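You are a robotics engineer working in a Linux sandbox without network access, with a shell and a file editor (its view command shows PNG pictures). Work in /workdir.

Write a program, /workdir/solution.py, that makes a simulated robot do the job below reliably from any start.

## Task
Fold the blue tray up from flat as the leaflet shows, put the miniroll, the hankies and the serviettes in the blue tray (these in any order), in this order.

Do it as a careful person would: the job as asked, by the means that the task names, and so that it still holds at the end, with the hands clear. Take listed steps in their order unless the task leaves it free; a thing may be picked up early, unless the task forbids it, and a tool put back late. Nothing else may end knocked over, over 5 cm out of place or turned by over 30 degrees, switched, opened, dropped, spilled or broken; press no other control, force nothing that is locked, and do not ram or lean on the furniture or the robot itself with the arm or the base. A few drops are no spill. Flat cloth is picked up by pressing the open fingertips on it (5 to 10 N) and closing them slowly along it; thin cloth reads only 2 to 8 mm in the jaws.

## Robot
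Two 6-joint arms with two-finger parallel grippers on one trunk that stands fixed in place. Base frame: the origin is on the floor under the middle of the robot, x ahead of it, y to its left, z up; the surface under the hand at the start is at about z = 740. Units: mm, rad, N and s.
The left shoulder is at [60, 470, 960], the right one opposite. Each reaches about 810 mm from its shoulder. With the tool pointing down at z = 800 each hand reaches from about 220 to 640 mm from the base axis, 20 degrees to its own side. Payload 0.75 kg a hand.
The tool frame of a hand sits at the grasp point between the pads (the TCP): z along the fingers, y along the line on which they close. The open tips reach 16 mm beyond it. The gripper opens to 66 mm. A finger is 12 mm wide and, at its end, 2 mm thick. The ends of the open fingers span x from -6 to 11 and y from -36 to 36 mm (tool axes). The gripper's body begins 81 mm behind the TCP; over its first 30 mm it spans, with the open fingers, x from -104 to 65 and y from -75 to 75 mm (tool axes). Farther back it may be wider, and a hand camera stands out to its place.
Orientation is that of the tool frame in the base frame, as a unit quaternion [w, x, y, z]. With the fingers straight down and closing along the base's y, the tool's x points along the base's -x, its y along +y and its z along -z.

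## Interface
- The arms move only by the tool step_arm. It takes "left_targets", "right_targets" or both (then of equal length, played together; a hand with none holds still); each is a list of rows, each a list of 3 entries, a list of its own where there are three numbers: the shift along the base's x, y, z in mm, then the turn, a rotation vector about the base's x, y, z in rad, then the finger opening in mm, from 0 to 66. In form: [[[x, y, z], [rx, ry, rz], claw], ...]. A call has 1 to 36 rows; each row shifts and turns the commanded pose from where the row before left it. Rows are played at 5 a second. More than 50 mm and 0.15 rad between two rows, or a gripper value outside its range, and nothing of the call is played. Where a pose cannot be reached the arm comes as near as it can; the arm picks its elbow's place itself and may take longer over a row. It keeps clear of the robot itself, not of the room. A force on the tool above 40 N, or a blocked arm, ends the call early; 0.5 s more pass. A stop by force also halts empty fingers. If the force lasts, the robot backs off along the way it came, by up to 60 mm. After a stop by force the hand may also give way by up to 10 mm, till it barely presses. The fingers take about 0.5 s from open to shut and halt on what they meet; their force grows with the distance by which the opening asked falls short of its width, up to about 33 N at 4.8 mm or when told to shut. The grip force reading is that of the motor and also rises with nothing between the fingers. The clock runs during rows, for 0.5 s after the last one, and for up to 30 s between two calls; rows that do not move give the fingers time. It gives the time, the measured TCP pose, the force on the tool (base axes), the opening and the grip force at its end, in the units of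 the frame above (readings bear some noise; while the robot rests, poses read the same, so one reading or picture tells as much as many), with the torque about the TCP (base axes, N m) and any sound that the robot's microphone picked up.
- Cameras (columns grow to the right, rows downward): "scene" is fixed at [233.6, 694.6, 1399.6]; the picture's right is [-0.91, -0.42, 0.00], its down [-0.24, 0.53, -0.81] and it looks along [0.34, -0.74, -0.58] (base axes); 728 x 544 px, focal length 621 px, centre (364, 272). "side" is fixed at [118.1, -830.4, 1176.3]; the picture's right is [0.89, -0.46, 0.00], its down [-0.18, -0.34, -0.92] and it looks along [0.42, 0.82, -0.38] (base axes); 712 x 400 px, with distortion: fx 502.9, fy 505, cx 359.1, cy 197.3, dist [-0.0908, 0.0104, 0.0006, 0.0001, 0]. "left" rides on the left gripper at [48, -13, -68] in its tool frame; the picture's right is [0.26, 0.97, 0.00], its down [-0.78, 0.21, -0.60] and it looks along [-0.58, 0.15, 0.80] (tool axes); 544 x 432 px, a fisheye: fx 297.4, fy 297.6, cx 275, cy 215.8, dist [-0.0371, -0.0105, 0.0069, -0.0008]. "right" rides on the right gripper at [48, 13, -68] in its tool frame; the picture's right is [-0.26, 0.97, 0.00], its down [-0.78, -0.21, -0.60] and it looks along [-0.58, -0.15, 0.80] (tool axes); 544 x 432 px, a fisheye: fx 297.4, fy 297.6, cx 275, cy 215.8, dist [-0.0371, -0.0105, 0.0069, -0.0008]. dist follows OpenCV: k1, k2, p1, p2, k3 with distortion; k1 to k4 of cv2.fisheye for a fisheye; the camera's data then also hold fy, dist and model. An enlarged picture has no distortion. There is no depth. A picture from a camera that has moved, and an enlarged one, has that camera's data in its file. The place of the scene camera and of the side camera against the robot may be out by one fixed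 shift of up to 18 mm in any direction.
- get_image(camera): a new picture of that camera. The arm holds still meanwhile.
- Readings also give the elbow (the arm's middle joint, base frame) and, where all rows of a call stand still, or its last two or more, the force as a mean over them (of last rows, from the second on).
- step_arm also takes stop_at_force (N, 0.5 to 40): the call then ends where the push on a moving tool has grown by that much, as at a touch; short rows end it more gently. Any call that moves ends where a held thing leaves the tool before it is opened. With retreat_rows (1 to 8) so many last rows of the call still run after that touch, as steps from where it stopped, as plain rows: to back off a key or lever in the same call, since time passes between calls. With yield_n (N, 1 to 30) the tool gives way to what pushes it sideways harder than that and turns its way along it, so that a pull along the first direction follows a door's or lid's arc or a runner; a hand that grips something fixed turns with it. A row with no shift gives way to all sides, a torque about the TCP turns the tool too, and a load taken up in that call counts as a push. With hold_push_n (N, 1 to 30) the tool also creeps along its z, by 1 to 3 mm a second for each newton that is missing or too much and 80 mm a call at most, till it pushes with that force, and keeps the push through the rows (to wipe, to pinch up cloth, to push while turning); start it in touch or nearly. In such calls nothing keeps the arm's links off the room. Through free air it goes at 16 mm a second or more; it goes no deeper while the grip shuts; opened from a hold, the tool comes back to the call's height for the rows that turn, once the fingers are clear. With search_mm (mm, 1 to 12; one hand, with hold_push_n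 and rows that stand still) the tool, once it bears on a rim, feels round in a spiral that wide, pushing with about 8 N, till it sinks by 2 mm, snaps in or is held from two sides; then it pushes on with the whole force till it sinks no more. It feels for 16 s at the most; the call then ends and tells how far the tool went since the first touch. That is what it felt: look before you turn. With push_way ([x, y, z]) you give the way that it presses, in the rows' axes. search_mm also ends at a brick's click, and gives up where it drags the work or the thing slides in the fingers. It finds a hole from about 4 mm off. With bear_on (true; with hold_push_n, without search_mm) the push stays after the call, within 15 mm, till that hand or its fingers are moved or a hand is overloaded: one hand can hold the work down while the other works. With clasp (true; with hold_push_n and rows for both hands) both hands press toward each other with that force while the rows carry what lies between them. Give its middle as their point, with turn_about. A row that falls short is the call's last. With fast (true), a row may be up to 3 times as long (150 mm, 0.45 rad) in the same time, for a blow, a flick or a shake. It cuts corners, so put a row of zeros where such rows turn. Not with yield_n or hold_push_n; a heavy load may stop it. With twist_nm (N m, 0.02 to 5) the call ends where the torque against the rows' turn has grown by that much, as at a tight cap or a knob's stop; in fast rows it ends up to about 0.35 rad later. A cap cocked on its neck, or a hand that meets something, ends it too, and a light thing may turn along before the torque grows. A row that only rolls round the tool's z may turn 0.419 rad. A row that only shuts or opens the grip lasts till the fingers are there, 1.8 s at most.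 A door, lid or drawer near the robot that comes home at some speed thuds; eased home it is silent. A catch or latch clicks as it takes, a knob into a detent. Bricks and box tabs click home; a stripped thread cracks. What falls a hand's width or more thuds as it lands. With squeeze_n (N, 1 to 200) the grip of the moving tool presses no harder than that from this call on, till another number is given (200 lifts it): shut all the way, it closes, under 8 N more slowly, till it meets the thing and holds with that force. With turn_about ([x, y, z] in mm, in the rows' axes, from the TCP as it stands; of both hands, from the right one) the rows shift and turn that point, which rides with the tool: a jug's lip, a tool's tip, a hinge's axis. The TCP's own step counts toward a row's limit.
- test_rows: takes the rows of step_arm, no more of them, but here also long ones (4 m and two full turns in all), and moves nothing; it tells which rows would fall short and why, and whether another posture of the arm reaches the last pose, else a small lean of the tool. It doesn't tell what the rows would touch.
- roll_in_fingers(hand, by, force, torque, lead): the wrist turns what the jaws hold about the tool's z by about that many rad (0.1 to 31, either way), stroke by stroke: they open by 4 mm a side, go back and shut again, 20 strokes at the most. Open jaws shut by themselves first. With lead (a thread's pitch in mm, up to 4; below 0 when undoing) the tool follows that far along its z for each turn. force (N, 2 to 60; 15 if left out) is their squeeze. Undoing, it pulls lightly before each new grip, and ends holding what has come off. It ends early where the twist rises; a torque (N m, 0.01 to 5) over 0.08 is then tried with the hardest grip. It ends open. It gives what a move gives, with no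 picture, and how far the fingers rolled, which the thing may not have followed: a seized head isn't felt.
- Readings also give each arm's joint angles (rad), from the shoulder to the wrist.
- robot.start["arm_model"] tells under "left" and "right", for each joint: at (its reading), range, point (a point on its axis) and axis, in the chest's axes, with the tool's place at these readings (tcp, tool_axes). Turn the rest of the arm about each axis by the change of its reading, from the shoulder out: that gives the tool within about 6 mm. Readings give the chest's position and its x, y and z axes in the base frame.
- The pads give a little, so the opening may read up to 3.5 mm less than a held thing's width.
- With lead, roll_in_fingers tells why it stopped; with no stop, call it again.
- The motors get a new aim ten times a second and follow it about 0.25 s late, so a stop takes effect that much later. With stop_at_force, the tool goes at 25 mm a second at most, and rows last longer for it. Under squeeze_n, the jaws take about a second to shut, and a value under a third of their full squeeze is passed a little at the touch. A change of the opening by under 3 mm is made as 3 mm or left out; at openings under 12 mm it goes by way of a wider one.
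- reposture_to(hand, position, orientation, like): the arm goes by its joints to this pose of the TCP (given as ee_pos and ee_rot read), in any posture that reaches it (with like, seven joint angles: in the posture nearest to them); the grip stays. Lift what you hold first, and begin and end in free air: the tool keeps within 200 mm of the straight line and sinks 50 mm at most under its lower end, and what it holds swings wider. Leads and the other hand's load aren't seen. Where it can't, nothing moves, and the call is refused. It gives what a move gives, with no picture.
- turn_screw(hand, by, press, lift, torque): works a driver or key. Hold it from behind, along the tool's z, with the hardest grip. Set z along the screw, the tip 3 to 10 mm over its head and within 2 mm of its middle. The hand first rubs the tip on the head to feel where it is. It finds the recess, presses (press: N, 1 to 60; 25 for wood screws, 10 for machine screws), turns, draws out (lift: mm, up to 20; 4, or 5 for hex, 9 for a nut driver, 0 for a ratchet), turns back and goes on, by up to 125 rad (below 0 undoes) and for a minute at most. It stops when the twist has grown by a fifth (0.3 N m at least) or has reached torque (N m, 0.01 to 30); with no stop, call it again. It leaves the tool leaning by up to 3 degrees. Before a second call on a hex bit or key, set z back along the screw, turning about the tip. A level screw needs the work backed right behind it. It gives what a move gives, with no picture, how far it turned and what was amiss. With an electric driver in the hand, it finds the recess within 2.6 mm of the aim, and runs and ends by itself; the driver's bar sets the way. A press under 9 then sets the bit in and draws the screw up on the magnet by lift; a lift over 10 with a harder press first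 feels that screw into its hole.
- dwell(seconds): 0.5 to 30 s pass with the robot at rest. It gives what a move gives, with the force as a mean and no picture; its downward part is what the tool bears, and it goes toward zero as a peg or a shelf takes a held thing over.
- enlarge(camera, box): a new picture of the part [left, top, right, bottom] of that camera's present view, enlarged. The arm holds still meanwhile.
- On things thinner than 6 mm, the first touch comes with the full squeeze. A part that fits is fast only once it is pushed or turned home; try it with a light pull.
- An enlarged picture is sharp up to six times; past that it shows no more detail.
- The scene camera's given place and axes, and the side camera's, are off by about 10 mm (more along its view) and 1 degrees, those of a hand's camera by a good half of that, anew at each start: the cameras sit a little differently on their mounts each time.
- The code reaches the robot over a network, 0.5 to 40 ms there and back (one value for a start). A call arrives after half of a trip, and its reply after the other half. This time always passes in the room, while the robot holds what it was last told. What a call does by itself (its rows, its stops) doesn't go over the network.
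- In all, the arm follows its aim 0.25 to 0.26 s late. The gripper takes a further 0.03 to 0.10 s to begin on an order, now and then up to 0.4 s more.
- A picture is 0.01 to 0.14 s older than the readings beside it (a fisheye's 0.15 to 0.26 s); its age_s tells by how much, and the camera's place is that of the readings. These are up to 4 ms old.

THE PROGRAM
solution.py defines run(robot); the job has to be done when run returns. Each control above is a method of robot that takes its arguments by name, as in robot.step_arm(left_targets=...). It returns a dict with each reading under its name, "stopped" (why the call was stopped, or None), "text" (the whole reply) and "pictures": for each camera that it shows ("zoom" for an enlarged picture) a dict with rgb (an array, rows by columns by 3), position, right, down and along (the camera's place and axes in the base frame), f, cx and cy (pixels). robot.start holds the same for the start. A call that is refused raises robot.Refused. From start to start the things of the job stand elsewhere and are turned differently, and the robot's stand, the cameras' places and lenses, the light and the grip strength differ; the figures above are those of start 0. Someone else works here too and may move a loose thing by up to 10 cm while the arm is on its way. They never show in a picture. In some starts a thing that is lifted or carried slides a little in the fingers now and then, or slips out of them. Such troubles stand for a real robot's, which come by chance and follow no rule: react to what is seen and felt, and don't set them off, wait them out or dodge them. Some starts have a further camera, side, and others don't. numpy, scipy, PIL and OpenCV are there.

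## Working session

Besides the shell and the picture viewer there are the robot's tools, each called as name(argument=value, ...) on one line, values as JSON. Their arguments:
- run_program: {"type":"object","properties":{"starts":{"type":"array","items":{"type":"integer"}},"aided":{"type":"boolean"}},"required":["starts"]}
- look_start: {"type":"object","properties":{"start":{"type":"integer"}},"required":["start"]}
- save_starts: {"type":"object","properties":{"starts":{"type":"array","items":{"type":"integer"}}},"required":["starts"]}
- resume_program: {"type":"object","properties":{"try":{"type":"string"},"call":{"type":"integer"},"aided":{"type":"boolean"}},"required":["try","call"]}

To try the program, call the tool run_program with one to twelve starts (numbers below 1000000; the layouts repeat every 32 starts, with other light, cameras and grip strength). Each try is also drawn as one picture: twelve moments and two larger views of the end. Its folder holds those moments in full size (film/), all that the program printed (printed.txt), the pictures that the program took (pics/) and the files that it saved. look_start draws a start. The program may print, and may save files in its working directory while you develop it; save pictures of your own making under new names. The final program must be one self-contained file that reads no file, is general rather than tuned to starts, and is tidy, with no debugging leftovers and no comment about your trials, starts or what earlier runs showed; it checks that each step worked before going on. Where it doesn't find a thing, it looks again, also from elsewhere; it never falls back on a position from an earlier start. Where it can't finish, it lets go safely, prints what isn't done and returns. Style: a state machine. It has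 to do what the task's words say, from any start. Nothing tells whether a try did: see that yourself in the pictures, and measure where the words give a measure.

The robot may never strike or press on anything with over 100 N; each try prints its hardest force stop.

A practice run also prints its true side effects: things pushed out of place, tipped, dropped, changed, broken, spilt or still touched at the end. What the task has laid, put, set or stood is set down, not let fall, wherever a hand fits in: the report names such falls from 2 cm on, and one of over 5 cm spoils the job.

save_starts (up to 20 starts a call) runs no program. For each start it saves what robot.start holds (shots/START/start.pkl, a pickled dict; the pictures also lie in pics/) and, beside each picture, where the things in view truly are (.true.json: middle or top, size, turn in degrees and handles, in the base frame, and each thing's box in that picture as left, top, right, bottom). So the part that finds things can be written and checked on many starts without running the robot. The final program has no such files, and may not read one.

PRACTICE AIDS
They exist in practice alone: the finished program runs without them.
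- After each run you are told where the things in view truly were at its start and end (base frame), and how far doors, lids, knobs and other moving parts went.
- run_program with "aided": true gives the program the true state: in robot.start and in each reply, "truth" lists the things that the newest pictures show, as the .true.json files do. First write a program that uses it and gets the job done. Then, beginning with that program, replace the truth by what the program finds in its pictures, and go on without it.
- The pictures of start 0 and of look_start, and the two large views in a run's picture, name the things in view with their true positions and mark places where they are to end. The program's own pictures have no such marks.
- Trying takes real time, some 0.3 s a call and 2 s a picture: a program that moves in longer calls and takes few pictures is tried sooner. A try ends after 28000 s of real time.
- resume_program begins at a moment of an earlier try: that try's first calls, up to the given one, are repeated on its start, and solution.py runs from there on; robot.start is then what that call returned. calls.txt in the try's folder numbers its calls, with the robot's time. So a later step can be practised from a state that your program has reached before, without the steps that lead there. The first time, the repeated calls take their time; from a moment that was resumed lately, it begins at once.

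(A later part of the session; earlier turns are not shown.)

```bash
cd /workdir && cat src/d_steps.py
```

```text
# ---------------------------------------------------------------- steps, in the tray's axes

class Step:
    """A piece of work at the tray.

    `legs` are (mm a row, waypoints) for the `point` of the working hand, `holds` the poses
    in which hands press on the card, and `pressed` further spots that need the table under them.
    """

    def __init__(self, kind, part=None, hand=None, legs=(), holds=None, point=FINGERTIP, pressed=()):
        self.kind, self.part, self.hand, self.legs, self.point = kind, part, hand, legs, point
        self.holds = holds or {}
        self.poses = [(hand, tip + R @ (FINGERTIP - point), R, jaws)
                      for _, path in legs for tip, R, jaws, *_ in path]
        self.poses += [(name, *pose) for name, pose in self.holds.items()]
        self.pressed = np.array([*pressed, *(tip for tip, _, _ in self.holds.values())]).reshape(-1, 3)


def hold(sy, x, y, lean, jaws):
    """The hand of side `sy` standing on flat card, leaning toward its own side."""
    tip = np.array([x, sy * y, CARD + 6 * np.sin(rad(lean))])
    return {HAND_AT[sy]: (tip, posture(-sy * Y, lean), jaws)}


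def hold_inside(sy):
    return hold(sy, 0, 42, 22, 56)


def drag_step(tray, leans):
    holds = {}
    for sy, lean in leans.items():
        holds |= hold(sy, 0, 140, lean, 0) if tray["outer", sy] < 8 else hold_inside(sy)
    return Step("drag", holds=holds)


def crease_step(hinge, sy):
    """One fingertip on the table at a flat flap's edge, the other on its crease; then a roll."""
    outward = PANELS[hinge][2]
    if hinge[0] == "wall":
        edge, upright = outward * WALL_EDGE + sy * 85 * Y, posture(hinge[1] * sy * Y)
    else:
        edge, upright = outward * INNER_EDGE, posture(-X)
    way = np.sign(upright[:, 1] @ outward)
    outer, inner = np.array([-4, way * 33, 16]), np.array([-4, -way * 33, 16])
    rolled = lambda angle: turn(np.cross(outward, Z) * rad(angle)) @ upright
    path = [(edge + 4 * outward, rolled(-4.5), 66)]
    path += [(edge - 66 * outward + rolled(angle) @ (outer - inner), rolled(angle), 66)
             for angle in range(0, 41, 10)]
    step = Step("crease", hinge, HAND_AT[sy], [(2, path)], hold(-sy, 0, 88, 24, 24), outer, [edge + 10 * outward])
    step.edge, step.outward, step.rolled, step.pivot = edge, outward, rolled, inner
    return step


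def wall_step(sx, sy, start, top):
    """The outer finger hooks a creased long wall and sweeps it over to `top` degrees and back."""
    def waypoint(radius, angle, tilt=0, share=0.0, inward=0.0, down=0.0, off=0.0):
        along = np.array([sx * np.cos(rad(angle)), 0, np.sin(rad(angle))])
        across = np.array([-sx * along[2], 0, sx * along[0]])
        tip = np.array([sx * WALL_HINGE, sy * 68, CARD / 2]) + along * radius - across * off
        push = across * share * (23.4 + 1.56 * angle) / radius - along * inward - Z * down
        return tip, posture(-sy * Y, 16, sx * sy * tilt), 66, push

    if start < 45:
        rim, R = waypoint(64, start, 10)[:2]
        rim[2] = max(rim[2] - 13.4, 2)
        low = deg(np.arcsin(rim[2] / 60))
        entry = (rim + sx * 8 * X, R, 66, NO_PUSH)
        hook = [(rim - sx * 5 * X, R, 66, NO_PUSH), (rim - sx * 5 * X, R, 66, waypoint(64, start, inward=2.5)[3]),
                waypoint(59, low + 10, 10, 0.6, 2.5), waypoint(56, max(35, low + 15), 10, 0.9, 2),
                waypoint(51, 50, 5, 1, 1)]
    else:
        entry = waypoint(50, start - 16)
        hook = [waypoint(50, start, off=3)]
    sweep = [waypoint(50, angle, 0, min(1, (angle - start) / 45), off=3)
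             for angle in (65, 80, 95, 110, 125, 136) if angle > start + 8]
    over = [waypoint(52, top, 0, 1, down=0.3 * (top - 136), off=3)]
    back = [waypoint(52, angle, 0, share, off=3) for angle, share in ((135, 0.6), (115, 0.3), (100, 0.1), (85, 0))]
    legs = [(4, [entry]), (4, hook), (8, sweep), (3, over), (14, back + [waypoint(57, 72)])]
    return Step("wall", ("wall", sx), HAND_AT[sy], legs, hold(-sy, -sx * 28, 60, 14, 24),
                np.array([0, -sx * sy * 33, 16]))


def ear_step(sx, sy, wall, start):
    """The jaws take an ear by its top edge and turn it in well past square, then back."""
    def waypoint(angle, jaws, lift=0, wall=89):
        up = np.array([sx * np.cos(rad(wall)), 0, np.sin(rad(wall))])
        away = sy * Y * np.cos(rad(angle)) + np.array([-sx * up[2], 0, sx * up[0]]) * np.sin(rad(angle))
        tip = np.array([sx * WALL_HINGE, sy * EAR_HINGE, CARD / 2]) + up * (46 + lift) + away * 36
        return tip, np.c_[sx * away, np.cross(-up, sx * away), -up], jaws, NO_PUSH

    first = max(start, -12)
    seen = waypoint(start, 44, wall=wall)[0], *waypoint(first, 44)[1:]
    legs = [(12, [seen]), (12, [waypoint(first, 44), waypoint(first, 0)]),
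            (12, [waypoint(angle, 0) for angle in np.linspace(first, 166, int((166 - first) / 8) + 2)]),
            (12, [waypoint(angle, 0) for angle in np.linspace(158, 90, 10)]
             + [waypoint(90, 24), waypoint(90, 24), waypoint(90, 24, 35)])]
    return Step("ear", ("ear", sx, sy), HAND_AT[sy], legs, hold_inside(-sy))


def end_step(sy, outer, top, inner):
    """Raises an end flap, bends its top over the ears and brings the inner wall down inside.

    The flap's present angles tell where the work begins.
    """
    def flap(outer, top, inner, along, off):
        """Place (Y, z) off the inner wall's under face, and the way that pushes it over."""
        a, b, c = (np.array([np.cos(angle), np.sin(angle)]) for angle in rad(np.cumsum([outer, top, inner])))
        over = np.array([-c[1], c[0]])
        return (np.array([END_HINGE, CARD / 2]) + (TOP_HINGE - END_HINGE) * a + (INNER_HINGE - TOP_HINGE) * b
                + along * c - off * over), over

    def waypoint(finger, place, tilt, jaws=66, push=(0, 0)):
        """`finger` is 1 for the outer fingertip, -1 for the inner one, 0 for their middle."""
        y, z = place + finger * jaws / 2 * np.array([-np.cos(rad(tilt)), np.sin(rad(tilt))])
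        return np.array([0, sy * y, z]), posture(-X, 0, -sy * tilt), jaws, np.array([0, sy * push[0], push[1]])

    def on_flap(finger, angles, along, tilt, force=0, off=2.5, jaws=66):
        place, over = flap(*angles, along, off)
        return waypoint(finger, place, tilt, jaws, force * over)

    def on_outer(angle, along=57, jaws=66):
        way = np.array([np.cos(rad(angle)), np.sin(rad(angle))])
        return waypoint(1, (END_HINGE, CARD / 2) + along * way + 2 * way[::-1] * [1, -1], min(90 - angle, 45), jaws)

    pad = 14 * np.array([np.sin(rad(17)), np.cos(rad(17))])
    rim = flap(outer, top, inner, 62, 3)[0]
    root = on_flap(1, (40, 0, 17), 15, 18, off=14)
    lift = [
        (5, [waypoint(1, (rim[0] + 11, max(rim[1] - 14, 3)), 12)]),
        (5, [waypoint(1, (rim[0] - 1, max(rim[1] - 14, 3)), 12)]
         + [waypoint(1, flap(*angles, 62, 3)[0] - pad, 12) for angles in ((2, 6, 20), (6, 9, 25), (15, 11, 31))
            if flap(*angles, 62, 3)[0][1] > rim[1]]),
        (12, [on_flap(1, (angle, 11, 31 + angle / 13), 48, 12) for angle in (22, 35, 50, 65, 78, 90)]),
        (16, [on_flap(1, angles, 48, tilt) for *angles, tilt in
              ((75, 6, 28, 14), (60, 3, 22, 16), (45, 0, 17, 18), (38, 0, 14, 18))] + [root])]
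    bend = [
        (8, [on_flap(1, angles, 15, tilt, force) for *angles, tilt, force in
             ((48, 1, 18, 18, 0), (62, 3, 20, 14, 1), (76, 5, 23, 10, 1), (90, 10, 28, 6, 3))]),
        (3, [on_flap(1, (90, 30, 32), 15, 5, 4), on_flap(1, (90, 50, 35), 15, 4, 4)]),
        (3, [on_flap(1, (90, 70, 38), 15, 2, 4), on_flap(1, (90, 88, 42), 15, 0, 4)]),
        (12, [on_flap(1, (88, 70, 35), 15, 0), on_flap(1, (70, 62, 30), 18, 0, off=12), waypoint(1, (112, 120), 0)])]
    bring = [
        (16, [waypoint(-1, (132, 120), 0), on_flap(-1, (48, 52, 26), 46, 0, off=12)]),
        (8, [on_flap(-1, angles, 46, 0, force) for *angles, force in
             ((50, 54, 27, 0), (65, 58, 31, 1), (80, 64, 35, 1), (90, 72, 40, 1))])]
    tuck = [
        (6, [on_flap(-1, (90, 80, 45), 45, 0, 1, jaws=56), on_flap(-1, (90, 85, 55), 45, 0, 1, jaws=44)]),
        (4, [on_flap(-1, (90, 85, 70), 46, 0, 1, jaws=34), waypoint(0, (98, 12), 0, 32, (0, -1))])]
    if outer < 22:
        legs = lift + bend + bring
    elif top < 30:
        legs = [(12, [waypoint(1, (max(rim[0], 180) + 16, 50), 18)]), (10, [root])] + bend + bring
    elif top + inner < 85:
        legs = [(12, [waypoint(-1, (max(rim[0], 120) + 14, 120), 0)])] + bring
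    else:
        first = min(outer, 85) - 12
        legs = [(10, [on_outer(first, 80)] + [on_outer(angle) for angle in np.linspace(first, 90, 5)]
                 + [on_outer(90, jaws=56)])]
    return Step("end", ("inner", sy), HAND_AT[sy], legs + tuck, hold_inside(-sy))


def pack_step(thing, sy, slots):
    """Stands for setting a thing down at these places along the tray."""
    back = unit(sy * Y - X) if thing.upright else -X
    path = [(np.array([0, y, grip_height(thing) + CARD]), posture(back, -12), 60) for y in slots]
    return Step("pack", thing.name, HAND_AT[sy], [(2, path)])


def grip_height(thing):
    """Height of the fingertips above a held thing's underside."""
    return thing.size[2] * 0.36 if thing.is_round and not thing.upright else max(thing.size[2] - 18, 8)


# ---------------------------------------------------------------- where the tray should lie

STANCES = np.array(list(itertools.product(range(290, 541, 10), range(-170, 171, 10), rad(range(-50, 51, 5)))))
STAND_FRONT, STAND_TOP = 192, 105
LOW, TALL, HALF = 50, 112, 62


def hand_points(jaws):
    """Points on the fingers, the rail and the cameras, from the fingertips in tool axes."""
    boxes = (((-20, 20), 77, (-96, -119)), ((45, 65), 25, (-94, -116)), ((-120, -95, -70), 45, (-118, -158)))
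    body = [point for xs, half, zs in boxes for point in itertools.product(xs, np.linspace(-half, half, 5), zs)]
    return np.r_[finger_points(jaws, -1), finger_points(jaws, 1), body]


def placed(points, poses):
    """x and y in the base frame of points in the tray's axes, a row for each pose."""
    x, y, yaw = poses.T[..., None]
    return (x + np.cos(yaw) * points[:, 0] - np.sin(yaw) * points[:, 1],
            y + np.sin(yaw) * points[:, 0] + np.cos(yaw) * points[:, 1])


class Room:
    """Tells how much room (mm) a step has with the tray at some poses."""

    def __init__(self, tray, table, things):
        self.tray, self.edge, self.things = tray, table.edge, things
        self.clutter = np.array([disc for disc in table.clutter(things) if abs(disc[1]) < 560] + [(0, 0, 0, 0)])
        self.plan = footprint(np.split(tray.moved([0, 0, 0]).rim(Z * 1e4)[0], PANEL_STARTS), HALF)

    @staticmethod
    def reach(step, poses):
        """Room to the arms' full stretch and to the ends of the wrists' roll."""
        room = np.full(len(poses), np.inf)
        for hand, tip, R, _ in step.poses:
            wrist = tip - R[:, 2] * WRIST_TO_TIP
            x, y = (along[:, 0] - origin for along, origin in zip(placed(wrist[None], poses), SHOULDER[hand]))
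            z = TABLE + wrist[2] - SHOULDER[hand][2]
            span, pan = np.sqrt(x * x + y * y + z * z), np.arctan2(y, x) - poses[:, 2]
            droop = np.arccos(np.minimum(span / (UPPER_ARM + FOREARM), 1)) - np.arcsin(z / span)
            forearm = np.c_[np.cos(pan), np.sin(pan), -np.tan(droop)] @ R
            roll = abs(np.arctan2(forearm[:, 1], -forearm[:, 0]))
            room = np.min([room, REACH - span, 100 * (WRIST_ROLL - roll)], 0)
        return room

    def sweep(self, step):
        """The hands' points, and maps of the distance from them and the card, for low and tall things."""
        cloud = np.concatenate([tip + hand_points(jaws) @ R.T for _, tip, R, jaws in step.poses])
        maps = []
        for height in (LOW, TALL):
            mask = self.plan.copy()
            mask[tuple(np.rint(cloud[cloud[:, 2] < height, :2] / CELL + HALF).astype(int).T)] = 1
            maps.append(ndimage.distance_transform_edt(mask == 0) * CELL)
        return cloud, np.array(maps)

    @staticmethod
    def gap(maps, discs, poses):
        discs = np.asarray(discs)
        x, y, yaw = poses.T[..., None]
        x, y = discs[:, 0] - x, discs[:, 1] - y
        i, j = (np.clip(np.rint(along / CELL) + HALF, 0, 2 * HALF).astype(int)
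                for along in (np.cos(yaw) * x + np.sin(yaw) * y, np.cos(yaw) * y - np.sin(yaw) * x))
        return (maps[1 * (discs[:, 3] > LOW - 10), i, j] - discs[:, 2]).min(1) - 5

    def judge(self, step, poses):
        """Rows of room: the first as to all that is fixed, then one for each loose thing."""
        cloud, maps = self.sweep(step)
        low = cv2.convexHull(cloud[cloud[:, 2] < STAND_TOP, :2].astype(np.float32))[:, 0]
        corners = PANELS["base"][3] * (1 if step.kind == "pack" else 0.7)
        fixed = [self.reach(step, poses), self.gap(maps, self.clutter, poses),
                 placed(low, poses)[0].min(1) - STAND_FRONT,
                 placed(np.r_[step.pressed[:, :2], corners], poses)[0].min(1) - self.edge - 6]
        return np.array([np.min(fixed, 0)] + [self.gap(maps, thing.discs(), poses) for thing in self.things])

    def here(self, step):
        return self.judge(step, self.tray.state[None, :3])[:, 0]

    def drag(self):
        """The hands' poses for dragging, leaning no more than their reach asks."""
        leans = {}
        for sy in (-1, 1):
            for leans[sy] in (12, 22, 32):
                if self.reach(drag_step(self.tray, {sy: leans[sy]}), self.tray.state[None, :3])[0] > 5:
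                    break
        return drag_step(self.tray, leans)

    def choose(self, phases):
        """The best pose for the steps to come, its room, and the things that are in its way.

        A phase lists jobs that may be done in any order; a job lists steps of which one will do.
        """
        now, drag = self.tray.state[:3], self.drag()
        maps = self.sweep(drag)[1]
        way = self.judge(drag, STANCES)
        for part in (0, 0.35, 0.7):
            poses = now + part * (STANCES - now)
            gaps = [self.gap(maps, discs, poses) for discs in [self.clutter] + [t.discs() for t in self.things]]
            gaps[0] += 1000 * (part == 0)
            way = np.minimum(way, np.array(gaps) + 10)
        judged = [[np.array([self.judge(step, STANCES) for step in job]) for job in phase] for phase in phases]
        best = None
        for cleared in itertools.product((False, True), repeat=len(self.things)):
            rows = np.flatnonzero([True, *np.logical_not(cleared)])
            rooms = [np.array([job[:, rows].min(1).max(0) for job in phase]) for phase in judged]
            first = np.minimum(rooms[0].max(0), way[rows].min(0))
            score = 30 * np.minimum(first, 8) - 200 * sum(cleared)
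            score -= 0.05 * np.linalg.norm((STANCES - now) * [1, 1, 150], axis=1)
            open_on = np.ones(len(STANCES))
            for room in rooms:
                score += open_on * (8 * (room > 8) + 0.25 * np.clip(room, 0, 25)).sum(0)
                open_on *= (room > 5).all(0)
            index = score.argmax()
            if best is None or score[index] > best[0]:
                best = score[index], STANCES[index], first[index], list(itertools.compress(self.things, cleared))
        return best[1:]
```

```bash
cd /workdir && cat src/e_hands.py src/c_things.py
```

```text
# ---------------------------------------------------------------- hand skills

SAFE = 135.0
LANDING = (12, 7, 4.5, 2, -0.5, -3)


class Hands:
    """What the hands can do, given where the tray is believed to be."""

    def __init__(self, robot, tray):
        self.body = Body(robot)
        self.arms, self.go, self.tray = self.body.arms, self.body.go, tray
        self.pressing = {}

    def based(self, tip, R, jaws, push=NO_PUSH):
        """A waypoint in the tray's axes, in the base frame."""
        return self.tray.at(*tip), self.tray.axes @ R, jaws, self.tray.axes @ push

    def follow(self, step, legs, **options):
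        self.arms[step.hand].work_with(step.point)
        for speed, path in legs:
            self.go({step.hand: [self.based(*waypoint) for waypoint in path]}, speed, 0.145, **options)

    def rise(self, hands):
        """Eases off whatever the hands press on and lifts them straight up."""
        paths = {}
        for hand in hands:
            arm = self.arms[hand]
            arm.work_with(FINGERTIP)
            if arm.tip[2] < TABLE + SAFE - 1:
                here = arm.tip + arm.lag() * [0.7, 0.7, 0] if hand in self.pressing else arm.tip
                paths[hand] = [(here, None, None, NO_PUSH), (here + Z * 14,),
                               (arm.reachable(np.r_[here[:2], TABLE + SAFE], arm.R),)]
            self.pressing.pop(hand, None)
        if paths:
            self.go(paths, rest=1)

    def travel(self, goals):
        """Takes the hands over everything to above their goals (fingertips, axes, jaws)."""
        self.rise(goals)
        self.go({hand: [(self.arms[hand].reachable(np.r_[tip[:2], max(tip[2], TABLE + SAFE)], R), R, jaws)]
                 for hand, (tip, R, jaws, *_) in goals.items()}, 40, rest=2, free=True)

    def press(self, holds, force):
        """Lands the hands on the card and leaves them pressing."""
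        poses = {hand: self.based(*pose) for hand, pose in holds.items()}
        self.go({hand: [(np.r_[tip[:2], self.arms[hand].tip[2] - 10], R), (tip + Z * 26,)]
                 for hand, (tip, R, *_) in poses.items()}, free=True)
        self.go({hand: [(tip + Z * height,) for height in LANDING] + [(tip - Z * 5, None, None, -Z * force)]
                 for hand, (tip, *_) in poses.items()})
        self.pressing |= {hand: pose[0] for hand, pose in holds.items()}

    def descend(self, step):
        """Brings the working hand down to just above the step's first waypoint."""
        arm = self.arms[step.hand]
        arm.work_with(step.point)
        tip, R, jaws, _ = self.based(*step.legs[0][1][0])
        self.go({step.hand: [(np.r_[tip[:2], max(arm.tip[2] - 10, tip[2] + 25)], R, jaws), (tip + Z * 25,)]},
                free=True)
        self.go({step.hand: [(tip + Z * 8,)]}, 9, free=True)

    def drag(self, holds, goal, force):
        """Slides the tray to `goal` under the fingertips and notes where they got it.

        The hand with the longer way presses harder, so that the other one does not pin the card.
        """
        change = goal - self.tray.state[:3]
        count = int((norm(change[:2]) + 140 * abs(change[2])) / 7) + 1
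        stages = [self.tray.moved(goal - change * part / count) for part in range(count)][::-1]
        ways = {hand: stages[-1].at(*tip) - self.tray.at(*tip) for hand, (tip, *_) in holds.items()}
        push = lambda way: (0.6 * unit(way) - Z) * force * (0.45 + 0.55 * norm(way) / max(*map(norm, ways.values()), 1))
        paths = {}
        for hand, (tip, R, _) in holds.items():
            spot = np.r_[tip[:2], self.arms[hand].where()[2] - TABLE - 1]
            paths[hand] = ([(self.tray.at(*spot), None, None, push(ways[hand]))]
                           + [(tray.at(*spot), tray.axes @ R) for tray in stages])
        self.go(paths)
        left, right = (self.arms[hand].where() for hand in SIDE)
        self.tray.state[2] = np.arctan2((right - left)[0], (left - right)[1])
        middle = self.tray.at(*np.mean([tip for tip, *_ in holds.values()], 0))
        self.tray.state[:2] += ((left + right) / 2 - middle)[:2]

    def crease(self, step, gap, squeeze, force):
        """Pinches a flat flap between its edge and its crease and rolls it up to break the crease.

        The outer fingertip lands beside the edge; the hand rolls until the inner one bears the load.
        """
        arm = self.arms[step.hand]
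        inward = -self.tray.axes @ step.outward
        spot = self.tray.at(*step.edge) - gap * inward
        rolled = lambda angle: self.tray.axes @ step.rolled(angle)
        move = lambda *waypoint, **options: self.go({step.hand: [waypoint]}, **options)

        move(spot + Z * 5, speed=3, free=True)
        arm.work_with((step.point + step.pivot) / 2)
        self.go({step.hand: [(arm.tip - Z * 7,), (None, None, None, -Z * force)]}, 2.4)
        angle = -4.5
        for number in range(9):
            torque = arm.torque @ np.cross(Z, inward)
            if number and torque < -0.15:
                break
            angle += np.clip(0.3 + torque, 0.3, 0.8)
            move(None, rolled(angle))

        move(None, None, 45, squeeze_n=squeeze)
        arm.work_with(step.pivot)
        for angle, rate, share in ((angle + 1, 0.01, 1), (20, 0.08, 1), (40, 0.08, 0.65)):
            force -= max(norm(arm.force) - 27, 0) / 2
            if arm.width > 50:
                move(None, rolled(angle), None, 2 * inward - Z * force * share, rate=rate)
        move(None, None, 66, NO_PUSH, squeeze_n=200)
        self.go({step.hand: [(arm.tip + Z * 20,), (arm.tip + Z * 60, rolled(0))]}, 14)

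    def raise_wall(self, step):
        """Holds the wall overfolded for a while, so that it springs back to upright."""
        self.follow(step, step.legs[:-1])
        self.body.dwell(8)
        self.follow(step, step.legs[-1:])

    def fold_ear(self, step):
        """Tells whether the ear was in the jaws all the way."""
        arm = self.arms[step.hand]
        holding = lambda: 0.5 < arm.width < 9
        self.follow(step, step.legs[:2])
        if not holding():
            self.go({step.hand: [(None, None, 44), (None,)]})
            return False
        self.follow(step, step.legs[2:-1])
        self.body.dwell(4)
        held = holding()
        self.follow(step, step.legs[-1:])
        return held

    def close_end(self, step):
        """Pinches the end's two walls together and slides down them, till the tabs click and once more.

        Where the tabs catch on the floor, rocking the hand lifts the inner wall over it.
        """
        arm, sy = self.arms[step.hand], step.part[1]
        astride = lambda height, tilt=0, jaws=0, push=NO_PUSH: self.based(
            np.array([0, sy * 104, height]), posture(-X, 0, -sy * tilt), jaws, push)
        move = lambda *path, **options: self.go({step.hand: path}, **options)

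        self.follow(step, step.legs)
        for height in (12, 24):
            if height > 12:
                move(astride(height, jaws=arm.jaws), speed=4)
            move(astride(height), speed=3, rest=1)
            for _ in range(4):
                if arm.width > 11:
                    move(astride(height, 6), astride(height), rate=0.04)
            for squeeze, depth in ((12, 0), (4, 0), (4, 4), (8, height - 5)):
                if self.body.clicks < 2 or depth > 10:
                    move(astride(height - depth, push=-Z * min(depth, 4)), speed=2, rest=1 + (depth == 0),
                         squeeze_n=squeeze)
            move((None, None, None, NO_PUSH), rest=1, squeeze_n=3)
            move((None, None, max(arm.width + 7, 15)), rest=1, squeeze_n=200)
        move((None, None, 24), (None, None, 36))

    def take(self, hand, tip, R, width):
        """Closes on a thing from above and tells whether something of its width is held."""
        arm = self.arms[hand]
        self.go({hand: [(arm.reachable(tip - R[:, 2] * 45, R, REACH + 10), R)]}, 30, free=True)
        self.go({hand: [(tip,)]}, 10)
        if arm.lag()[2] > 9:
            return False
        self.go({hand: [(None, None, 0), (None,), (None,)]}, squeeze_n=15)
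        self.body.carrying = abs(arm.width - width + 2) < 7
        return self.body.carrying

    def carry(self, hand, path, speed, **options):
        """Moves a held thing; a grip that has closed on nothing counts as a jolt."""
        arm = self.arms[hand]
        width = arm.width
        self.go({hand: path}, speed, 0.1, **options)
        if arm.width < width - 12:
            raise Jolt("the thing slipped out")

    def let_go(self, hand, gap=8):
        arm = self.arms[hand]
        self.body.carrying = False
        self.go({hand: [(None, None, min(max(arm.width + gap, 14), 66), NO_PUSH), (None,)]}, squeeze_n=200)

    def pull(self, hand, tip, R, shift):
        """Slides a thing along the table with the closed fingertips on its top."""
        arm = self.arms[hand]
        self.go({hand: [(arm.reachable(tip + Z * 26, R, REACH + 10), R, 0)]}, 30, free=True)
        self.go({hand: [(tip + Z * height,) for height in LANDING] + [(tip - Z * 6, None, None, -Z * 3)]})
        self.pressing[hand] = tip
        self.go({hand: [(arm.tip + shift,)]}, 8)
        self.rise([hand])


# ---------------------------------------------------------------- things and table

class Thing:
    """A pack or the roll: x, y, yaw of its length, and its size as it now rests."""

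    def __init__(self, name, colour, size, is_round=False):
        self.name, self.colour, self.is_round = name, colour, is_round
        a, b, c = size
        self.rests = [(a, b, c), (c, b, a)] if is_round else [(a, b, c), (a, c, b), (b, c, a)]
        self.size = size
        self.state = np.zeros(3)
        self.lift = 0.0
        self.known = False

    @property
    def upright(self):
        return self.size[2] > self.size[0]

    def at(self, along=0.0, height=0.0):
        return np.r_[self.state[:2], TABLE + height] + level(self.state[2]) * along

    def hull(self):
        if self.is_round:
            angles = np.arange(12) * np.pi / 6
            points = np.array([(np.cos(a), np.sin(a), end) for a in angles for end in (-1, 1)])
            points = points if self.upright else points[:, ::-1]
        else:
            points = np.array(list(itertools.product((-1, 1), repeat=3)))
        return self.at(0, self.lift + self.size[2] / 2) + (points * self.size / 2) @ turn(Z * self.state[2]).T

    def discs(self):
        """Circles that cover it in plan, each as x, y, radius and height."""
        length, width, height = self.size
        offsets = np.linspace(-1, 1, 3) * (length - width) / 2
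        return [(*self.at(along)[:2], width * (0.5 if self.is_round else 0.65), height) for along in offsets]

    def covered(self, picture, layers, grow=0):
        """How much (mm2) of each layer lies under its outline, grown by `grow` mm."""
        scale = picture.mm_per_pixel(self.at())
        points = self.hull()
        points += np.sign(points - points.mean(0)) * grow
        outline = cv2.convexHull(picture.project(points).astype(np.float32))[:, 0]
        low = np.clip(outline.min(0), 0, picture.shape[::-1]).astype(int)
        high = np.clip(outline.max(0) + 2, 0, picture.shape[::-1]).astype(int)
        if (high <= low).any() or (self.at() - picture.position) @ picture.axes[:, 2] < 40:
            return np.zeros(len(layers))
        mask = np.zeros((high - low)[::-1], np.uint8)
        cv2.fillConvexPoly(mask, np.rint((outline - low) * 16).astype(np.int32), 1, shift=4)
        window = np.s_[low[1]:high[1], low[0]:high[0]]
        return np.array([np.count_nonzero(mask & layer[window]) for layer in layers]) * scale ** 2

    def overlap(self, pictures):
        return sum(self.covered(picture, (picture.paint[self.colour], picture.label, picture.wood, picture.blue))
                   @ (1, 0.5, -1, -0.4) for picture in pictures)

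    def shown_in(self, picture):
        """Whether it fills its outline as it should, with the table or the tray round it."""
        layers = (picture.paint[self.colour], picture.label, picture.wood, picture.blue,
                  np.ones(picture.shape, bool))
        paint, label, wood, _, whole = inner = self.covered(picture, layers)
        stray, _, *ground, ring = self.covered(picture, layers, 10) - inner
        return (paint > 400 and paint + label > max(0.4 * whole, 1800) and wood < 0.3 * whole
                and stray < 0.15 * ring and sum(ground) > 0.45 * ring)

    def gone_from(self, pictures):
        """Whether bare table shows where it was."""
        wood, whole = sum(self.covered(picture, (picture.wood, np.ones(picture.shape, bool))) for picture in pictures)
        return wood > max(0.33 * whole, 1500)

    def fit(self, pictures, spread):
        """Tries each way of resting near the present place, the present one favoured."""
        home, usual, found = self.state.copy(), self.size, []
        for self.size in self.rests:
            for yaw in rad([0, 60, 120]):
                self.state = home + [0, 0, yaw]
                climb(self.state, np.array([spread, spread, rad(40)]), lambda: self.overlap(pictures), 3)
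                score = self.overlap(pictures)
                found.append((score + 0.2 * abs(score) * (self.size == usual), self.size, self.state))
        _, self.size, self.state = max(found, key=lambda entry: entry[0])
        climb(self.state, np.array([12, 12, rad(15)]), lambda: self.overlap(pictures), 4)

    def find_in_hand(self, picture, underside, way):
        """How far it sits off its place in the jaws: along the level `way`, and upward."""
        def score():
            self.state = np.r_[(underside + way * miss[0])[:2], np.arctan2(way[1], way[0])]
            self.lift = underside[2] - TABLE + miss[1]
            return self.overlap([picture]) / picture.mm_per_pixel(self.at()) ** 2

        miss = np.zeros(2)
        climb(miss, np.array([36, 15]), score, 5, loyalty=300)
        self.lift = 0.0
        return miss

    def find(self, pictures, table):
        """Looks for it all over the table; where no picture shows it well, nothing changes."""
        size = self.size
        found = [(-np.inf, self.state, size)]
        votes = sum(picture.at(picture.paint[self.colour], picture.project(MAP + Z * 25), False)
                    for picture in pictures)
        votes = ndimage.gaussian_filter(1.0 * votes * table.within, 3.5)
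        while votes.max() > 0.03:
            self.state, self.size = np.r_[MAP.reshape(-1, 3)[votes.argmax(), :2], 0], size
            votes[np.linalg.norm(MAP - self.at(), axis=-1) < 110] = 0
            near = [picture for picture in pictures
                    if 300 < self.covered(picture, [picture.paint[self.colour]], 40)[0] < 9000]
            if near:
                self.fit(near, 50)
            if any(self.shown_in(picture) for picture in near):
                found.append((self.overlap(near), self.state, self.size))
        score, self.state, self.size = max(found, key=lambda entry: entry[0])
        return score > 0


class Table:
    """Where the pictures show the table's top: its front edge, and what stands on it."""

    def __init__(self, pictures, tray):
        middle = np.array(MAP.shape[:2]) // 2
        plan = np.split(tray.rim(Z * 1e4)[0] - MAP[tuple(middle)], PANEL_STARTS)
        self.seen = footprint(plan, middle)[:len(MAP), :MAP.shape[1]] > 0
        solid = lambda mask: ndimage.binary_opening(ndimage.binary_closing(mask), iterations=4)
        fronts = np.zeros(len(MAP))
        for picture in [picture for picture in pictures if not picture.glaring] or pictures:
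            pixels = picture.project(MAP)
            wood, floor = (picture.at(layer, pixels, False) for layer in (picture.wood, picture.floor))
            self.seen |= wood
            begins = floor[:-5] & floor[1:-4] & wood[3:-2] & wood[4:-1] & wood[5:]
            # A camera before the edge takes the table's front face for its top.
            fronts[2:-3] += begins.sum(1) * np.where(MAP[2:-3, 0, 0] < picture.position[0], 1, 0.3)
        self.seen = solid(self.seen)
        self.edge = MAP[ndimage.gaussian_filter1d(fronts, 1)[:44].argmax(), 0, 0]
        self.within = (MAP[..., 0] > self.edge) & ndimage.binary_fill_holes(
            ndimage.binary_dilation(self.seen, iterations=5))

    def clutter(self, things):
        """Circles (x, y, radius, height) round the rim of whatever else stands on the table."""
        for thing in things:
            if thing.known:
                self.seen |= np.linalg.norm(MAP - thing.at(), axis=-1) < 90
        blocked = ndimage.binary_opening(~self.seen & (MAP[..., 0] > self.edge + 40), iterations=3)
        rim = blocked & ~ndimage.binary_erosion(blocked, border_value=1)
        return [(x, y, 5, 200) for x, y in np.unique(np.round(MAP[rim][:, :2] / 20), axis=0) * 20]

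    def free_spot(self, thing, others, trays, shoulder):
        """A bare spot within easy reach, far from the tray's places and near the thing."""
        away = lambda point: np.linalg.norm((MAP - point)[..., :2], axis=-1)
        room = np.min([ndimage.distance_transform_edt(self.seen) * CELL - 70, MAP[..., 0] - self.edge - 75,
                       540 - away(shoulder), away(shoulder) - 280, *(away(other.at()) - 135 for other in others)], 0)
        apart = np.min([away(tray.at(0, y, 0)) for tray in trays for y in (-200, 0, 200)], 0)
        score = 10 * np.minimum(room, 0) + np.minimum(apart, 240) - 0.2 * away(thing.at())
        return MAP.reshape(-1, 3)[score.argmax()]
```

```bash
cd /workdir && cat src/f_job.py
```

```text
# ---------------------------------------------------------------- the job

# Per hand, about the blank: distance to its side, height, azimuth, lean and tilt.
CALIBRATION_VIEWS = ((170, 200, 90, 0, 0), (190, 140, 110, 15, 20), (170, 150, 180, -15, -25),
                     (190, 150, 180, 15, 10), (170, 170, -135, 25, 0), (165, 150, -90, 30, 15),
                     (160, 135, -90, 10, -15))
# Per hand, over its side of the table: x, distance to its side, height, lean and tilt.
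SURVEY_VIEWS = ((280, 330, 280, 0, 0), (420, 430, 260, 0, -15), (380, 230, 240, 10, 0), (260, 470, 250, 25, 10))
FLOOR_END, OVER_RIM = 100.0, 82.0


class GiveUp(Exception):
    """The job cannot be finished."""


class Job:
    """The state machine: each state is a method that returns the next one."""

    def __init__(self, robot):
        self.robot = robot
        self.tray = Tray()
        self.hands = Hands(robot, self.tray)
        self.arms = self.hands.arms
        self.cameras = {"scene": Camera(), **{hand: Camera(arm) for hand, arm in self.arms.items()}}
        self.pictures = [Picture(robot.start["pictures"][name], camera) for name, camera in self.cameras.items()]
        self.things = [Thing("hankies", "green", (105, 50, 26)), Thing("serviettes", "orange", (100, 52, 36)),
                       Thing("miniroll", "purple", (52, 52, 98), is_round=True)]
        self.table = self.step = self.goal = self.thing = self.grip = None
        self.outcomes = [{}]
        self.done, self.packed = set(), []
        self.tries, self.clicks = collections.Counter(), collections.Counter()

    def run(self):
        state = self.survey
        while state:
            try:
                state = self.enter(state)
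            except (GiveUp, self.robot.Refused) as reason:
                return self.abandon(reason)

    def enter(self, state):
        try:
            return state()
        except Jolt:
            self.count("recovering from a jolt or a slip", 14)
            return self.recover

    def count(self, what, limit):
        """Numbers the attempts at something, from 0, and gives up past the limit."""
        self.tries[what] += 1
        if self.tries[what] > limit:
            raise GiveUp(f"too many attempts at {what}")
        return self.tries[what] - 1

    # ------------------------------------------------------------ looking

    def photograph(self, names=("scene", *SIDE)):
        return [Picture(self.robot.get_image(camera=name)["pictures"][name], self.cameras[name]) for name in names]

    def empty_hands(self):
        return [hand for hand in SIDE if not (self.hands.body.carrying and hand == self.grip[0])]

    def view_table(self, number):
        x, y, z, lean, tilt = SURVEY_VIEWS[number % len(SURVEY_VIEWS)]
        self.hands.travel({hand: (np.array([x, SIDE[hand] * y, TABLE + z]), posture(-X, lean, SIDE[hand] * tilt), 66)
                           for hand in self.empty_hands()})
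        return self.photograph()

    def watch_pose(self, hand):
        """Beside the tray, out of the other hand's way, with the tray in view."""
        return self.hands.based((-60, SIDE[hand] * 215, 170), posture(-X, 0, -SIDE[hand] * 25), 66)

    def stand_back(self):
        self.hands.travel({hand: self.watch_pose(hand) for hand in self.empty_hands()})

    def view_tray(self):
        self.stand_back()
        return self.photograph()

    def locate(self, pictures, outcomes, loose):
        """Fits each outcome (new angles of some creases) and keeps the best, the first one favoured."""
        before, found = self.tray.state.copy(), []
        changed = np.array([any(hinge in outcome for outcome in outcomes) for hinge in HINGES])
        for outcome in outcomes:
            self.tray.state[:] = before
            for hinge, angle in outcome.items():
                self.tray[hinge] = angle
            if loose > 10:
                climb(self.tray.state, np.r_[loose, loose, loose / 200, np.zeros(len(HINGES))],
                      lambda: self.tray.overlap(pictures), 3, loyalty=150)
            doubt = np.r_[8, 8, 0.05, rad(np.where(changed, 8, 0.7))]
            Fit(self.tray, self.tray.state.copy(), doubt, pictures).run((14, 8, 4, 3))
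            found.append(self.tray.moved(self.tray.state[:3]))
        pose = max(found, key=lambda tray: tray.overlap(pictures)).state[:3]
        self.tray.state[:] = max(found, key=lambda tray: tray.moved(pose).overlap(pictures)
                                 + 500 * (tray is found[0])).state
        good, bad = self.tray.agreement(pictures)
        if good > 20 and bad < 0.3 * good:
            return True
        self.tray.state[:] = before
        return False

    def locate_anew(self, pictures, outcomes):
        """Looks for the tray all over the table."""
        before = self.tray.state.copy()
        find_tray(self.tray, pictures)
        if self.locate(pictures, outcomes, 30) and self.tray.agreement(pictures)[0] > 45:
            return True
        self.tray.state[:] = before
        return False

    def look(self, outcomes=({},), loose=0):
        """Updates the tray and the things from new pictures; looks from elsewhere if they don't fit."""
        self.pictures = self.photograph()
        for number in range(len(SURVEY_VIEWS) + 1):
            if self.locate(self.pictures, outcomes, loose) or self.locate_anew(self.pictures, outcomes):
                break
            self.pictures, loose = self.view_table(number - 1) if number else self.view_tray(), 60
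        else:
            raise GiveUp("the tray is not to be made out")
        for thing in self.loose_things():
            held = self.hands.body.carrying and thing is self.thing
            if not held and (not thing.known or thing.gone_from(self.pictures)):
                thing.known = thing.find(self.pictures, self.table)

    def survey(self):
        """Finds the blank and, from its known outline, the errors of the arms and cameras."""
        number = self.count("finding the blank", 4)
        pictures = self.pictures + self.view_table(number)
        self.pictures = []
        find_tray(self.tray, pictures)
        fit = lambda reaches: Fit(self.tray, self.tray.state.copy(), np.r_[40, 40, 0.2, np.full(len(HINGES), 1e-4)],
                                  pictures, calibrating=True).run(reaches)
        fit((40, 30, 20, 12, 6))
        if self.tray.agreement(pictures)[0] < 60:
            return self.survey
        for y, z, azimuth, lean, tilt in CALIBRATION_VIEWS:
            paths = {}
            for hand, side in SIDE.items():
                R = posture(level(rad(side * azimuth)), lean, side * tilt)
                tip = self.tray.at(0, 0, z) + [-25, side * y, 0] + R[:, 2] * [100, 100, 0]
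                paths[hand] = [(self.arms[hand].reachable(tip, R, 555), R)]
            self.hands.go(paths, rest=2)
            pictures += self.photograph(SIDE)
        fit((20, 12, 6, 3, 3))
        good, bad = self.tray.agreement(pictures)
        if bad > 0.1 * good:
            return self.survey
        self.table = Table(pictures, self.tray)
        for thing in self.things:
            thing.known = thing.find(pictures[:6], self.table)
        return self.decide

    def search(self):
        """Looks round the table for things that are not where they were."""
        missing = [thing for thing in self.things if not thing.known]
        pictures = self.view_table(self.count("finding the " + missing[0].name, 10))
        for thing in missing:
            thing.known = thing.find(pictures, self.table)
        return self.decide

    # ------------------------------------------------------------ deciding

    def loose_things(self):
        return [thing for thing in self.things if thing not in self.packed]

    def phases(self):
        """What is left to do, in the leaflet's order, after breaking the creases of the flat flaps."""
        tray, both = self.tray, (-1, 1)
        overfold = lambda sx: min(147 + 3 * self.tries["top", sx], 159)
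        packing = Step("pack")
        for thing in self.loose_things():
            packing.poses += pack_step(thing, SIDE[self.hand_for(thing)],
                                       (60,) if thing.is_round else (-50, 22)).poses
        phases = [[[crease_step(("wall", sx), sy) for sy in both] for sx in both]
                  + [[crease_step(("inner", sy), sy)] for sy in both],
                  [[wall_step(sx, sy, max(tray["wall", sx], 8), overfold(sx)) for sy in both] for sx in both],
                  [[ear_step(sx, sy, max(tray["wall", sx], 80), min(tray["ear", sx, sy], 80))]
                   for sy in both for sx in both],
                  [[end_step(sy, tray["outer", sy], tray["top", sy], tray["inner", sy])] for sy in both],
                  [[packing]] if packing.poses else []]
        phases = [[job for job in phase if (job[0].kind, job[0].part) not in self.done] for phase in phases]
        return [phase for phase in phases if phase]

    def decide(self):
        """Takes the next step that has room where the tray lies; else makes room."""
        if not all(thing.known for thing in self.things):
            return self.search
        phases = self.phases()
        if not phases:
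            return self.finish
        last, dragged = self.step and self.step.hand, self.step and self.step.kind == "drag"
        room = Room(self.tray, self.table, self.loose_things() if len(phases) > 1 else [])
        steps = [step for job in phases[0] for step in job]
        self.step = max(steps, key=lambda step: min(room.here(step).min(), 0) + 0.01 * (step.hand == last))
        if room.here(self.step).min() < (-6 if dragged else 0) and not self.packed:
            self.goal, gain, in_the_way = room.choose(phases)
            if in_the_way:
                self.thing = in_the_way[0]
                return self.fetch
            if gain > room.here(self.step).min() + 3:
                self.step = room.drag()
        if self.step.kind == "pack":
            self.goal = None
            self.thing = min(self.loose_things(), key=lambda thing: (
                thing.is_round, not self.in_tray(thing), norm(thing.at() - SHOULDER[self.hand_for(thing)])))
            return self.fetch
        return self.approach

    # ------------------------------------------------------------ folding

    def approach(self):
        """Brings the hands over their places, looks once more and holds the card down."""
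        step, hands = self.step, self.hands
        self.outcomes = [{}]
        holds = {hand: pose for hand, pose in step.holds.items()
                 if step.kind == "drag" or not np.array_equal(hands.pressing.get(hand), pose[0])}
        goals = {hand: hands.based(*pose) for hand, pose in holds.items()}
        if step.hand:
            goals[step.hand] = hands.based(*step.poses[0][1:])
        hands.travel(goals)
        if holds:
            scene = lambda: np.r_[self.tray.at(0, 240, 0), self.tray.at(0, -240, 0),
                                  *(thing.at() for thing in self.things)]
            before = scene()
            self.look()
            if abs(scene() - before).max() > 15 or not all(thing.known for thing in self.things):
                self.count("reaching things that move", 12)
                return self.decide
            if any(norm(self.arms[hand].tip[:2] - tip[:2]) > 80 for hand, (tip, *_) in goals.items()):
                hands.travel(goals)
            hands.press(holds, 2 if step.kind == "drag" else 8)
        if step.hand:
            hands.descend(step)
        return {"drag": self.drag, "crease": self.crease, "wall": self.raise_wall,
                "ear": self.fold_ear, "end": self.close_end}[step.kind]

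    def drag(self):
        self.count("sliding the tray", 16)
        try:
            self.hands.drag(self.step.holds, self.goal, 5.5 * 0.75 ** min(self.tries["stiff"], 3))
        except Jolt:
            self.tries["stiff"] += 1
            raise
        self.hands.rise(SIDE)
        self.look(loose=25)
        return self.decide

    def crease(self):
        hinge = self.step.part
        number = self.count(f"creasing {hinge}", 8)
        self.outcomes = [{hinge: 10}]
        squeeze, force = (14, 12) if hinge[0] == "wall" else (12, 10)
        self.hands.crease(self.step, (2.5, 4.5, 1, 6.5)[number % 4], squeeze, force)
        return self.check

    def raise_wall(self):
        hinge = self.step.part
        self.count(f"raising {hinge}", 7)
        ears = [("ear", hinge[1], sy) for sy in (-1, 1)]
        self.outcomes = [{hinge: wall, **{ear: min(splay, self.tray[ear]) for ear in ears}}
                         for wall, splay in ((90, -25), (75, -5), (50, 0), (28, 0), (8, 0))]
        self.hands.raise_wall(self.step)
        return self.check

    def fold_ear(self):
        hinge = self.step.part
        self.count(f"folding {hinge}", 5)
        wall = "wall", hinge[1]
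        self.outcomes = [{hinge: angle, wall: self.tray[wall]} for angle in (self.tray[hinge], -40, 0, 45, 90)]
        if self.hands.fold_ear(self.step):
            self.outcomes = [{hinge: angle, wall: 88} for angle in (90, 45)]
        else:
            self.stand_back()
        return self.check

    def close_end(self):
        sy = self.step.part[1]
        self.count(f"closing end {sy}", 6)
        self.outcomes = [dict(zip((("outer", sy), ("top", sy), ("inner", sy)), angles))
                         for angles in ((55, 55, 55), (49, 50, 17), (43, 0, 17), (0, 0, 10), (90, 86, 94))]
        self.hands.body.clicks = self.clicks[sy]
        try:
            self.hands.close_end(self.step)
        finally:
            self.clicks[sy] = self.hands.body.clicks
        if self.clicks[sy]:
            self.outcomes.reverse()
        else:
            self.stand_back()
        return self.check

    def check(self):
        self.hands.rise([self.step.hand])
        self.look(self.outcomes, 0 if self.hands.pressing else 60)
        return self.judge

    def judge(self):
        """Tells from the angles seen whether the step worked; one that fell short stays on the list."""
        step, tray = self.step, self.tray
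        self.outcomes = [{}]
        angle, side = tray[step.part], step.part[1]
        if step.kind == "end":
            return self.judge_end
        if {"crease": angle > 10, "wall": angle > 84, "ear": angle > 68 and tray["wall", side] > 81}[step.kind]:
            self.done.add((step.kind, step.part))
        elif step.kind == "wall" and angle > 60:
            self.tries["top", side] += 1
        elif step.kind == "wall" and angle < 20:
            self.done.discard(("crease", step.part))
        return self.decide

    def judge_end(self):
        """An end that is not locked springs open; one that stands without both clicks is pressed again."""
        tray, sy = self.tray, self.step.part[1]
        if tray["outer", sy] > 78:
            for hinge in HINGES:
                if hinge[0] == "wall" or hinge[-1] == sy:
                    tray[hinge] = {"top": 86, "inner": 94}.get(hinge[0], 89)
            if self.clicks[sy] > 1 or self.tries[f"closing end {sy}"] > 2:
                self.done.add(("end", self.step.part))
        else:
            self.clicks[sy] = 0
            if tray["outer", sy] < 10 and tray["inner", sy] < 7:
                self.done.discard(("crease", self.step.part))
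        return self.decide

    # ------------------------------------------------------------ packing

    def hand_for(self, thing):
        if self.in_tray(thing):
            return "left" if thing.is_round else "right"
        return min(SIDE, key=lambda hand: norm(thing.at() - SHOULDER[hand]))

    def in_tray(self, thing):
        return bool((abs(self.tray.local(thing.at())[:2]) < (WALL_HINGE, FLOOR_END)).all())

    def grasp(self, thing, hand):
        """Fingertips, level way of the hand's back and its lean for a thing; whether that is in reach."""
        back = unit((SHOULDER[hand] - thing.at()) * [1, 1, 0])
        free_to_turn = thing.is_round and thing.upright
        if not free_to_turn:
            back = level(thing.state[2]) * np.copysign(1, level(thing.state[2]) @ back)
        for lean in (12, 22, 32, 42) if free_to_turn else (12, 22):
            tip = thing.at(0, grip_height(thing) + CARD * self.in_tray(thing)) - back * 9 * np.tan(rad(lean))
            if self.arms[hand].stretch(tip, posture(back, -lean)) < REACH:
                return tip, back, lean, True
        return tip, back, lean, False

    def fetch(self):
        """Looks at the thing from close by and picks it up, or first pulls it into reach."""
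        thing, hands = self.thing, self.hands
        self.count("picking up the " + thing.name, 12)
        self.outcomes = [{}]
        hand = self.hand_for(thing)
        tip, back, lean, _ = self.grasp(thing, hand)
        R, before = posture(back, -lean), thing.at()
        hands.travel({hand: (tip - R[:, 2] * 125, R, 66), OTHER[hand]: self.watch_pose(OTHER[hand])})
        thing.known = thing.find(self.photograph([hand, "scene"]), self.table)
        if not thing.known or norm(thing.at() - before) > 25:
            return self.decide
        tip, back, lean, in_reach = self.grasp(thing, hand)
        if not in_reach:
            return self.pull
        if norm(back - unit(R[:, 0] * [1, 1, 0])) > 0.4:
            return self.decide
        hands.go({hand: [(None, None, min(thing.size[1] + (10 if self.in_tray(thing) else 16), 66))]})
        if not hands.take(hand, tip, posture(back, -lean), thing.size[1]):
            return self.recover
        self.grip = hand, tip, back, lean
        return self.set_aside if self.goal is not None else self.set_in_tray

    def pull(self):
        thing = self.thing
        hand = self.hand_for(thing)
        way = (SHOULDER[hand] - thing.at()) * [1, 1, 0]
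        for lean in (25, 35, 45):
            tip, R = thing.at(0, thing.size[2] + 6 * np.sin(rad(lean))), posture(unit(way), -lean)
            if self.arms[hand].stretch(tip, R) < REACH:
                break
        if thing.upright or self.arms[hand].stretch(tip, R) > REACH + 20:
            raise GiveUp(f"the {thing.name} lie out of reach")
        shift = unit(way) * (norm(way) - REACH + 25)
        self.hands.travel({hand: (tip, R, 0)})
        self.hands.pull(hand, tip, R, shift)
        thing.state[:2] += shift[:2]
        return self.fetch

    def set_aside(self):
        """Puts the held thing where the folding will not reach it."""
        thing, (hand, *_) = self.thing, self.grip
        arm = self.arms[hand]
        spot = self.table.free_spot(thing, [other for other in self.things if other is not thing],
                                    [self.tray, self.tray.moved(self.goal)], SHOULDER[hand])
        start, goal = arm.tip, arm.tip + spot - thing.at()
        self.hands.carry(hand, [(start + Z * 46,), (goal + Z * 46,), (goal + Z * 10,)], 20)
        self.hands.carry(hand, [(goal - Z * 2,)], 3)
        self.hands.let_go(hand, 14)
        thing.state[:2] = spot[:2]
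        self.hands.rise([hand])
        self.look()
        return self.decide

    def slot(self, thing):
        """Where along the tray to lower a thing, and where to slide it before letting go."""
        filled = max([self.tray.local(other.hull())[:, 1].max() for other in self.packed], default=-FLOOR_END)
        half = thing.size[1] / 2
        if thing.is_round:
            return (min((filled + FLOOR_END) / 2, FLOOR_END - half - (6 if thing.upright else 17)),) * 2
        if not self.packed:
            return (half + 24 - FLOOR_END,) * 2
        snug = sum(other.size[1] for other in self.packed) + 26 + half - FLOOR_END
        return min(filled + 21 + half, FLOOR_END - 22 - half), snug

    def set_in_tray(self):
        """Carries the held thing low to the tray, looks, lifts it over the wall and sets it down."""
        thing, hands, tray = self.thing, self.hands, self.tray
        hand, _, _, lean = self.grip
        arm, height, setback = self.arms[hand], grip_height(thing), 9 * np.tan(rad(lean))

        def pose(y, above):
            way = unit((SHOULDER[hand] - tray.at(0, y, 0)) * [1, 1, 0])
            way = way if thing.is_round and thing.upright else -tray.axes[:, 0]
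            return tray.at(0, y, CARD + height + above) - way * setback, posture(way, -lean)

        start = np.r_[arm.tip[:2], TABLE + height + (OVER_RIM if self.in_tray(thing) else 45)]
        line = np.linspace(start, np.r_[pose(0, 0)[0][:2], start[2]], 60)
        outside = np.linalg.norm(np.maximum(abs(tray.local(line)[:, :2]) - (WALL_HINGE, END_HINGE), 0), axis=1) > 85
        hands.carry(hand, [(arm.reachable(start, arm.R, REACH + 10),)], 12, rest=not outside.any())
        if outside.any():
            hands.carry(hand, [(line[outside][-1], pose(0, 0)[1])], 25, rest=1)
        self.look()
        way = unit(arm.axes()[:, 0] * [1, 1, 0])
        picture = next(picture for picture in self.pictures if picture.arm is arm)
        along, up = thing.find_in_hand(picture, arm.where() + way * setback - Z * height, way)
        setback, sunk = setback + along, max(-up, 0)

        lower_at, leave_at = self.slot(thing)
        over = pose(lower_at, OVER_RIM + sunk)
        hands.carry(hand, [(np.r_[arm.tip[:2], over[0][2]],), over], 22, free=True)
        hands.carry(hand, [pose(lower_at, 10 + sunk), pose(lower_at, 4 + sunk)], 12)
        if arm.lag()[2] > 14:
            self.count("lowering the " + thing.name, 4)
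            hands.carry(hand, [over], 15)
            thing.state[:2] = arm.tip[:2]
            return self.set_in_tray
        hands.carry(hand, [pose(leave_at, 3 + sunk), pose(leave_at, -2)], 4)
        hands.let_go(hand)
        thing.state[:] = *tray.at(0, leave_at, 0)[:2], tray.state[2]
        return self.check_packed

    def recount(self):
        """A packed thing that is seen outside the tray has to be packed again."""
        self.packed = [thing for thing in self.packed
                       if not thing.find(self.pictures, self.table) or self.in_tray(thing)]

    def check_packed(self):
        """A thing counts as packed when it is seen in the tray, leaving room for the others."""
        thing, hand = self.thing, self.grip[0]
        self.hands.rise([hand])
        self.hands.travel({hand: self.hands.based((-25, SIDE[hand] * 25, 160), posture(-X, 0), 66)})
        self.look()
        self.recount()
        thing.known = thing.find(self.pictures, self.table)
        filled = self.tray.local(thing.hull())[:, 1].max()
        needed = sum(other.size[1] + 6 for other in self.loose_things() if other is not thing)
        if thing.known and self.in_tray(thing) and (thing.is_round or filled + needed < FLOOR_END):
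            self.packed.append(thing)
        return self.decide

    # ------------------------------------------------------------ ending

    def open_hands(self):
        """Puts back what is still held, opens both hands a little and lifts them."""
        carrying, self.hands.body.carrying = self.hands.body.carrying, False
        if carrying and self.arms[self.grip[0]].width > 20:
            hand, tip, back, lean = self.grip
            arm, R, over = self.arms[hand], posture(back, -lean), tip + Z * OVER_RIM
            self.hands.go({hand: [(np.r_[arm.tip[:2], over[2]],), (arm.reachable(over, R, REACH + 10), R),
                                  (tip + Z * 14,)]}, 15)
            self.hands.go({hand: [(tip,)]}, 3)
        self.hands.go({hand: [(None, None, min(max(arm.width + 10, 14), 66), NO_PUSH), (None,)]
                       for hand, arm in self.arms.items()}, squeeze_n=200)
        self.hands.rise(SIDE)

    def recover(self):
        """After a jolt, a slip or a missed grip: lets go, rises and takes stock."""
        self.open_hands()
        if self.table is None:
            return self.survey
        if self.thing and self.thing not in self.packed:
            self.thing.known = False
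        self.stand_back()
        self.look(self.outcomes, loose=60)
        return self.judge if self.outcomes[0] else self.decide

    def finish(self):
        """With the hands clear, makes sure that all three things are in the tray."""
        self.stand_back()
        self.look()
        self.recount()
        if self.loose_things():
            return self.decide
        print("The tray is folded; the miniroll, the hankies and the serviettes are in it.")

    def abandon(self, reason):
        try:
            self.open_hands()
        except (Jolt, self.robot.Refused):
            print("The hands could not be moved clear.")
        folded = all(("end", ("inner", sy)) in self.done for sy in (-1, 1))
        left = ["folding the tray"] * (not folded) + ["packing the " + thing.name for thing in self.loose_things()]
        print(f"Stopped: {reason}. Not done: {', '.join(left)}.")


def run(robot):
    Job(robot).run()
```

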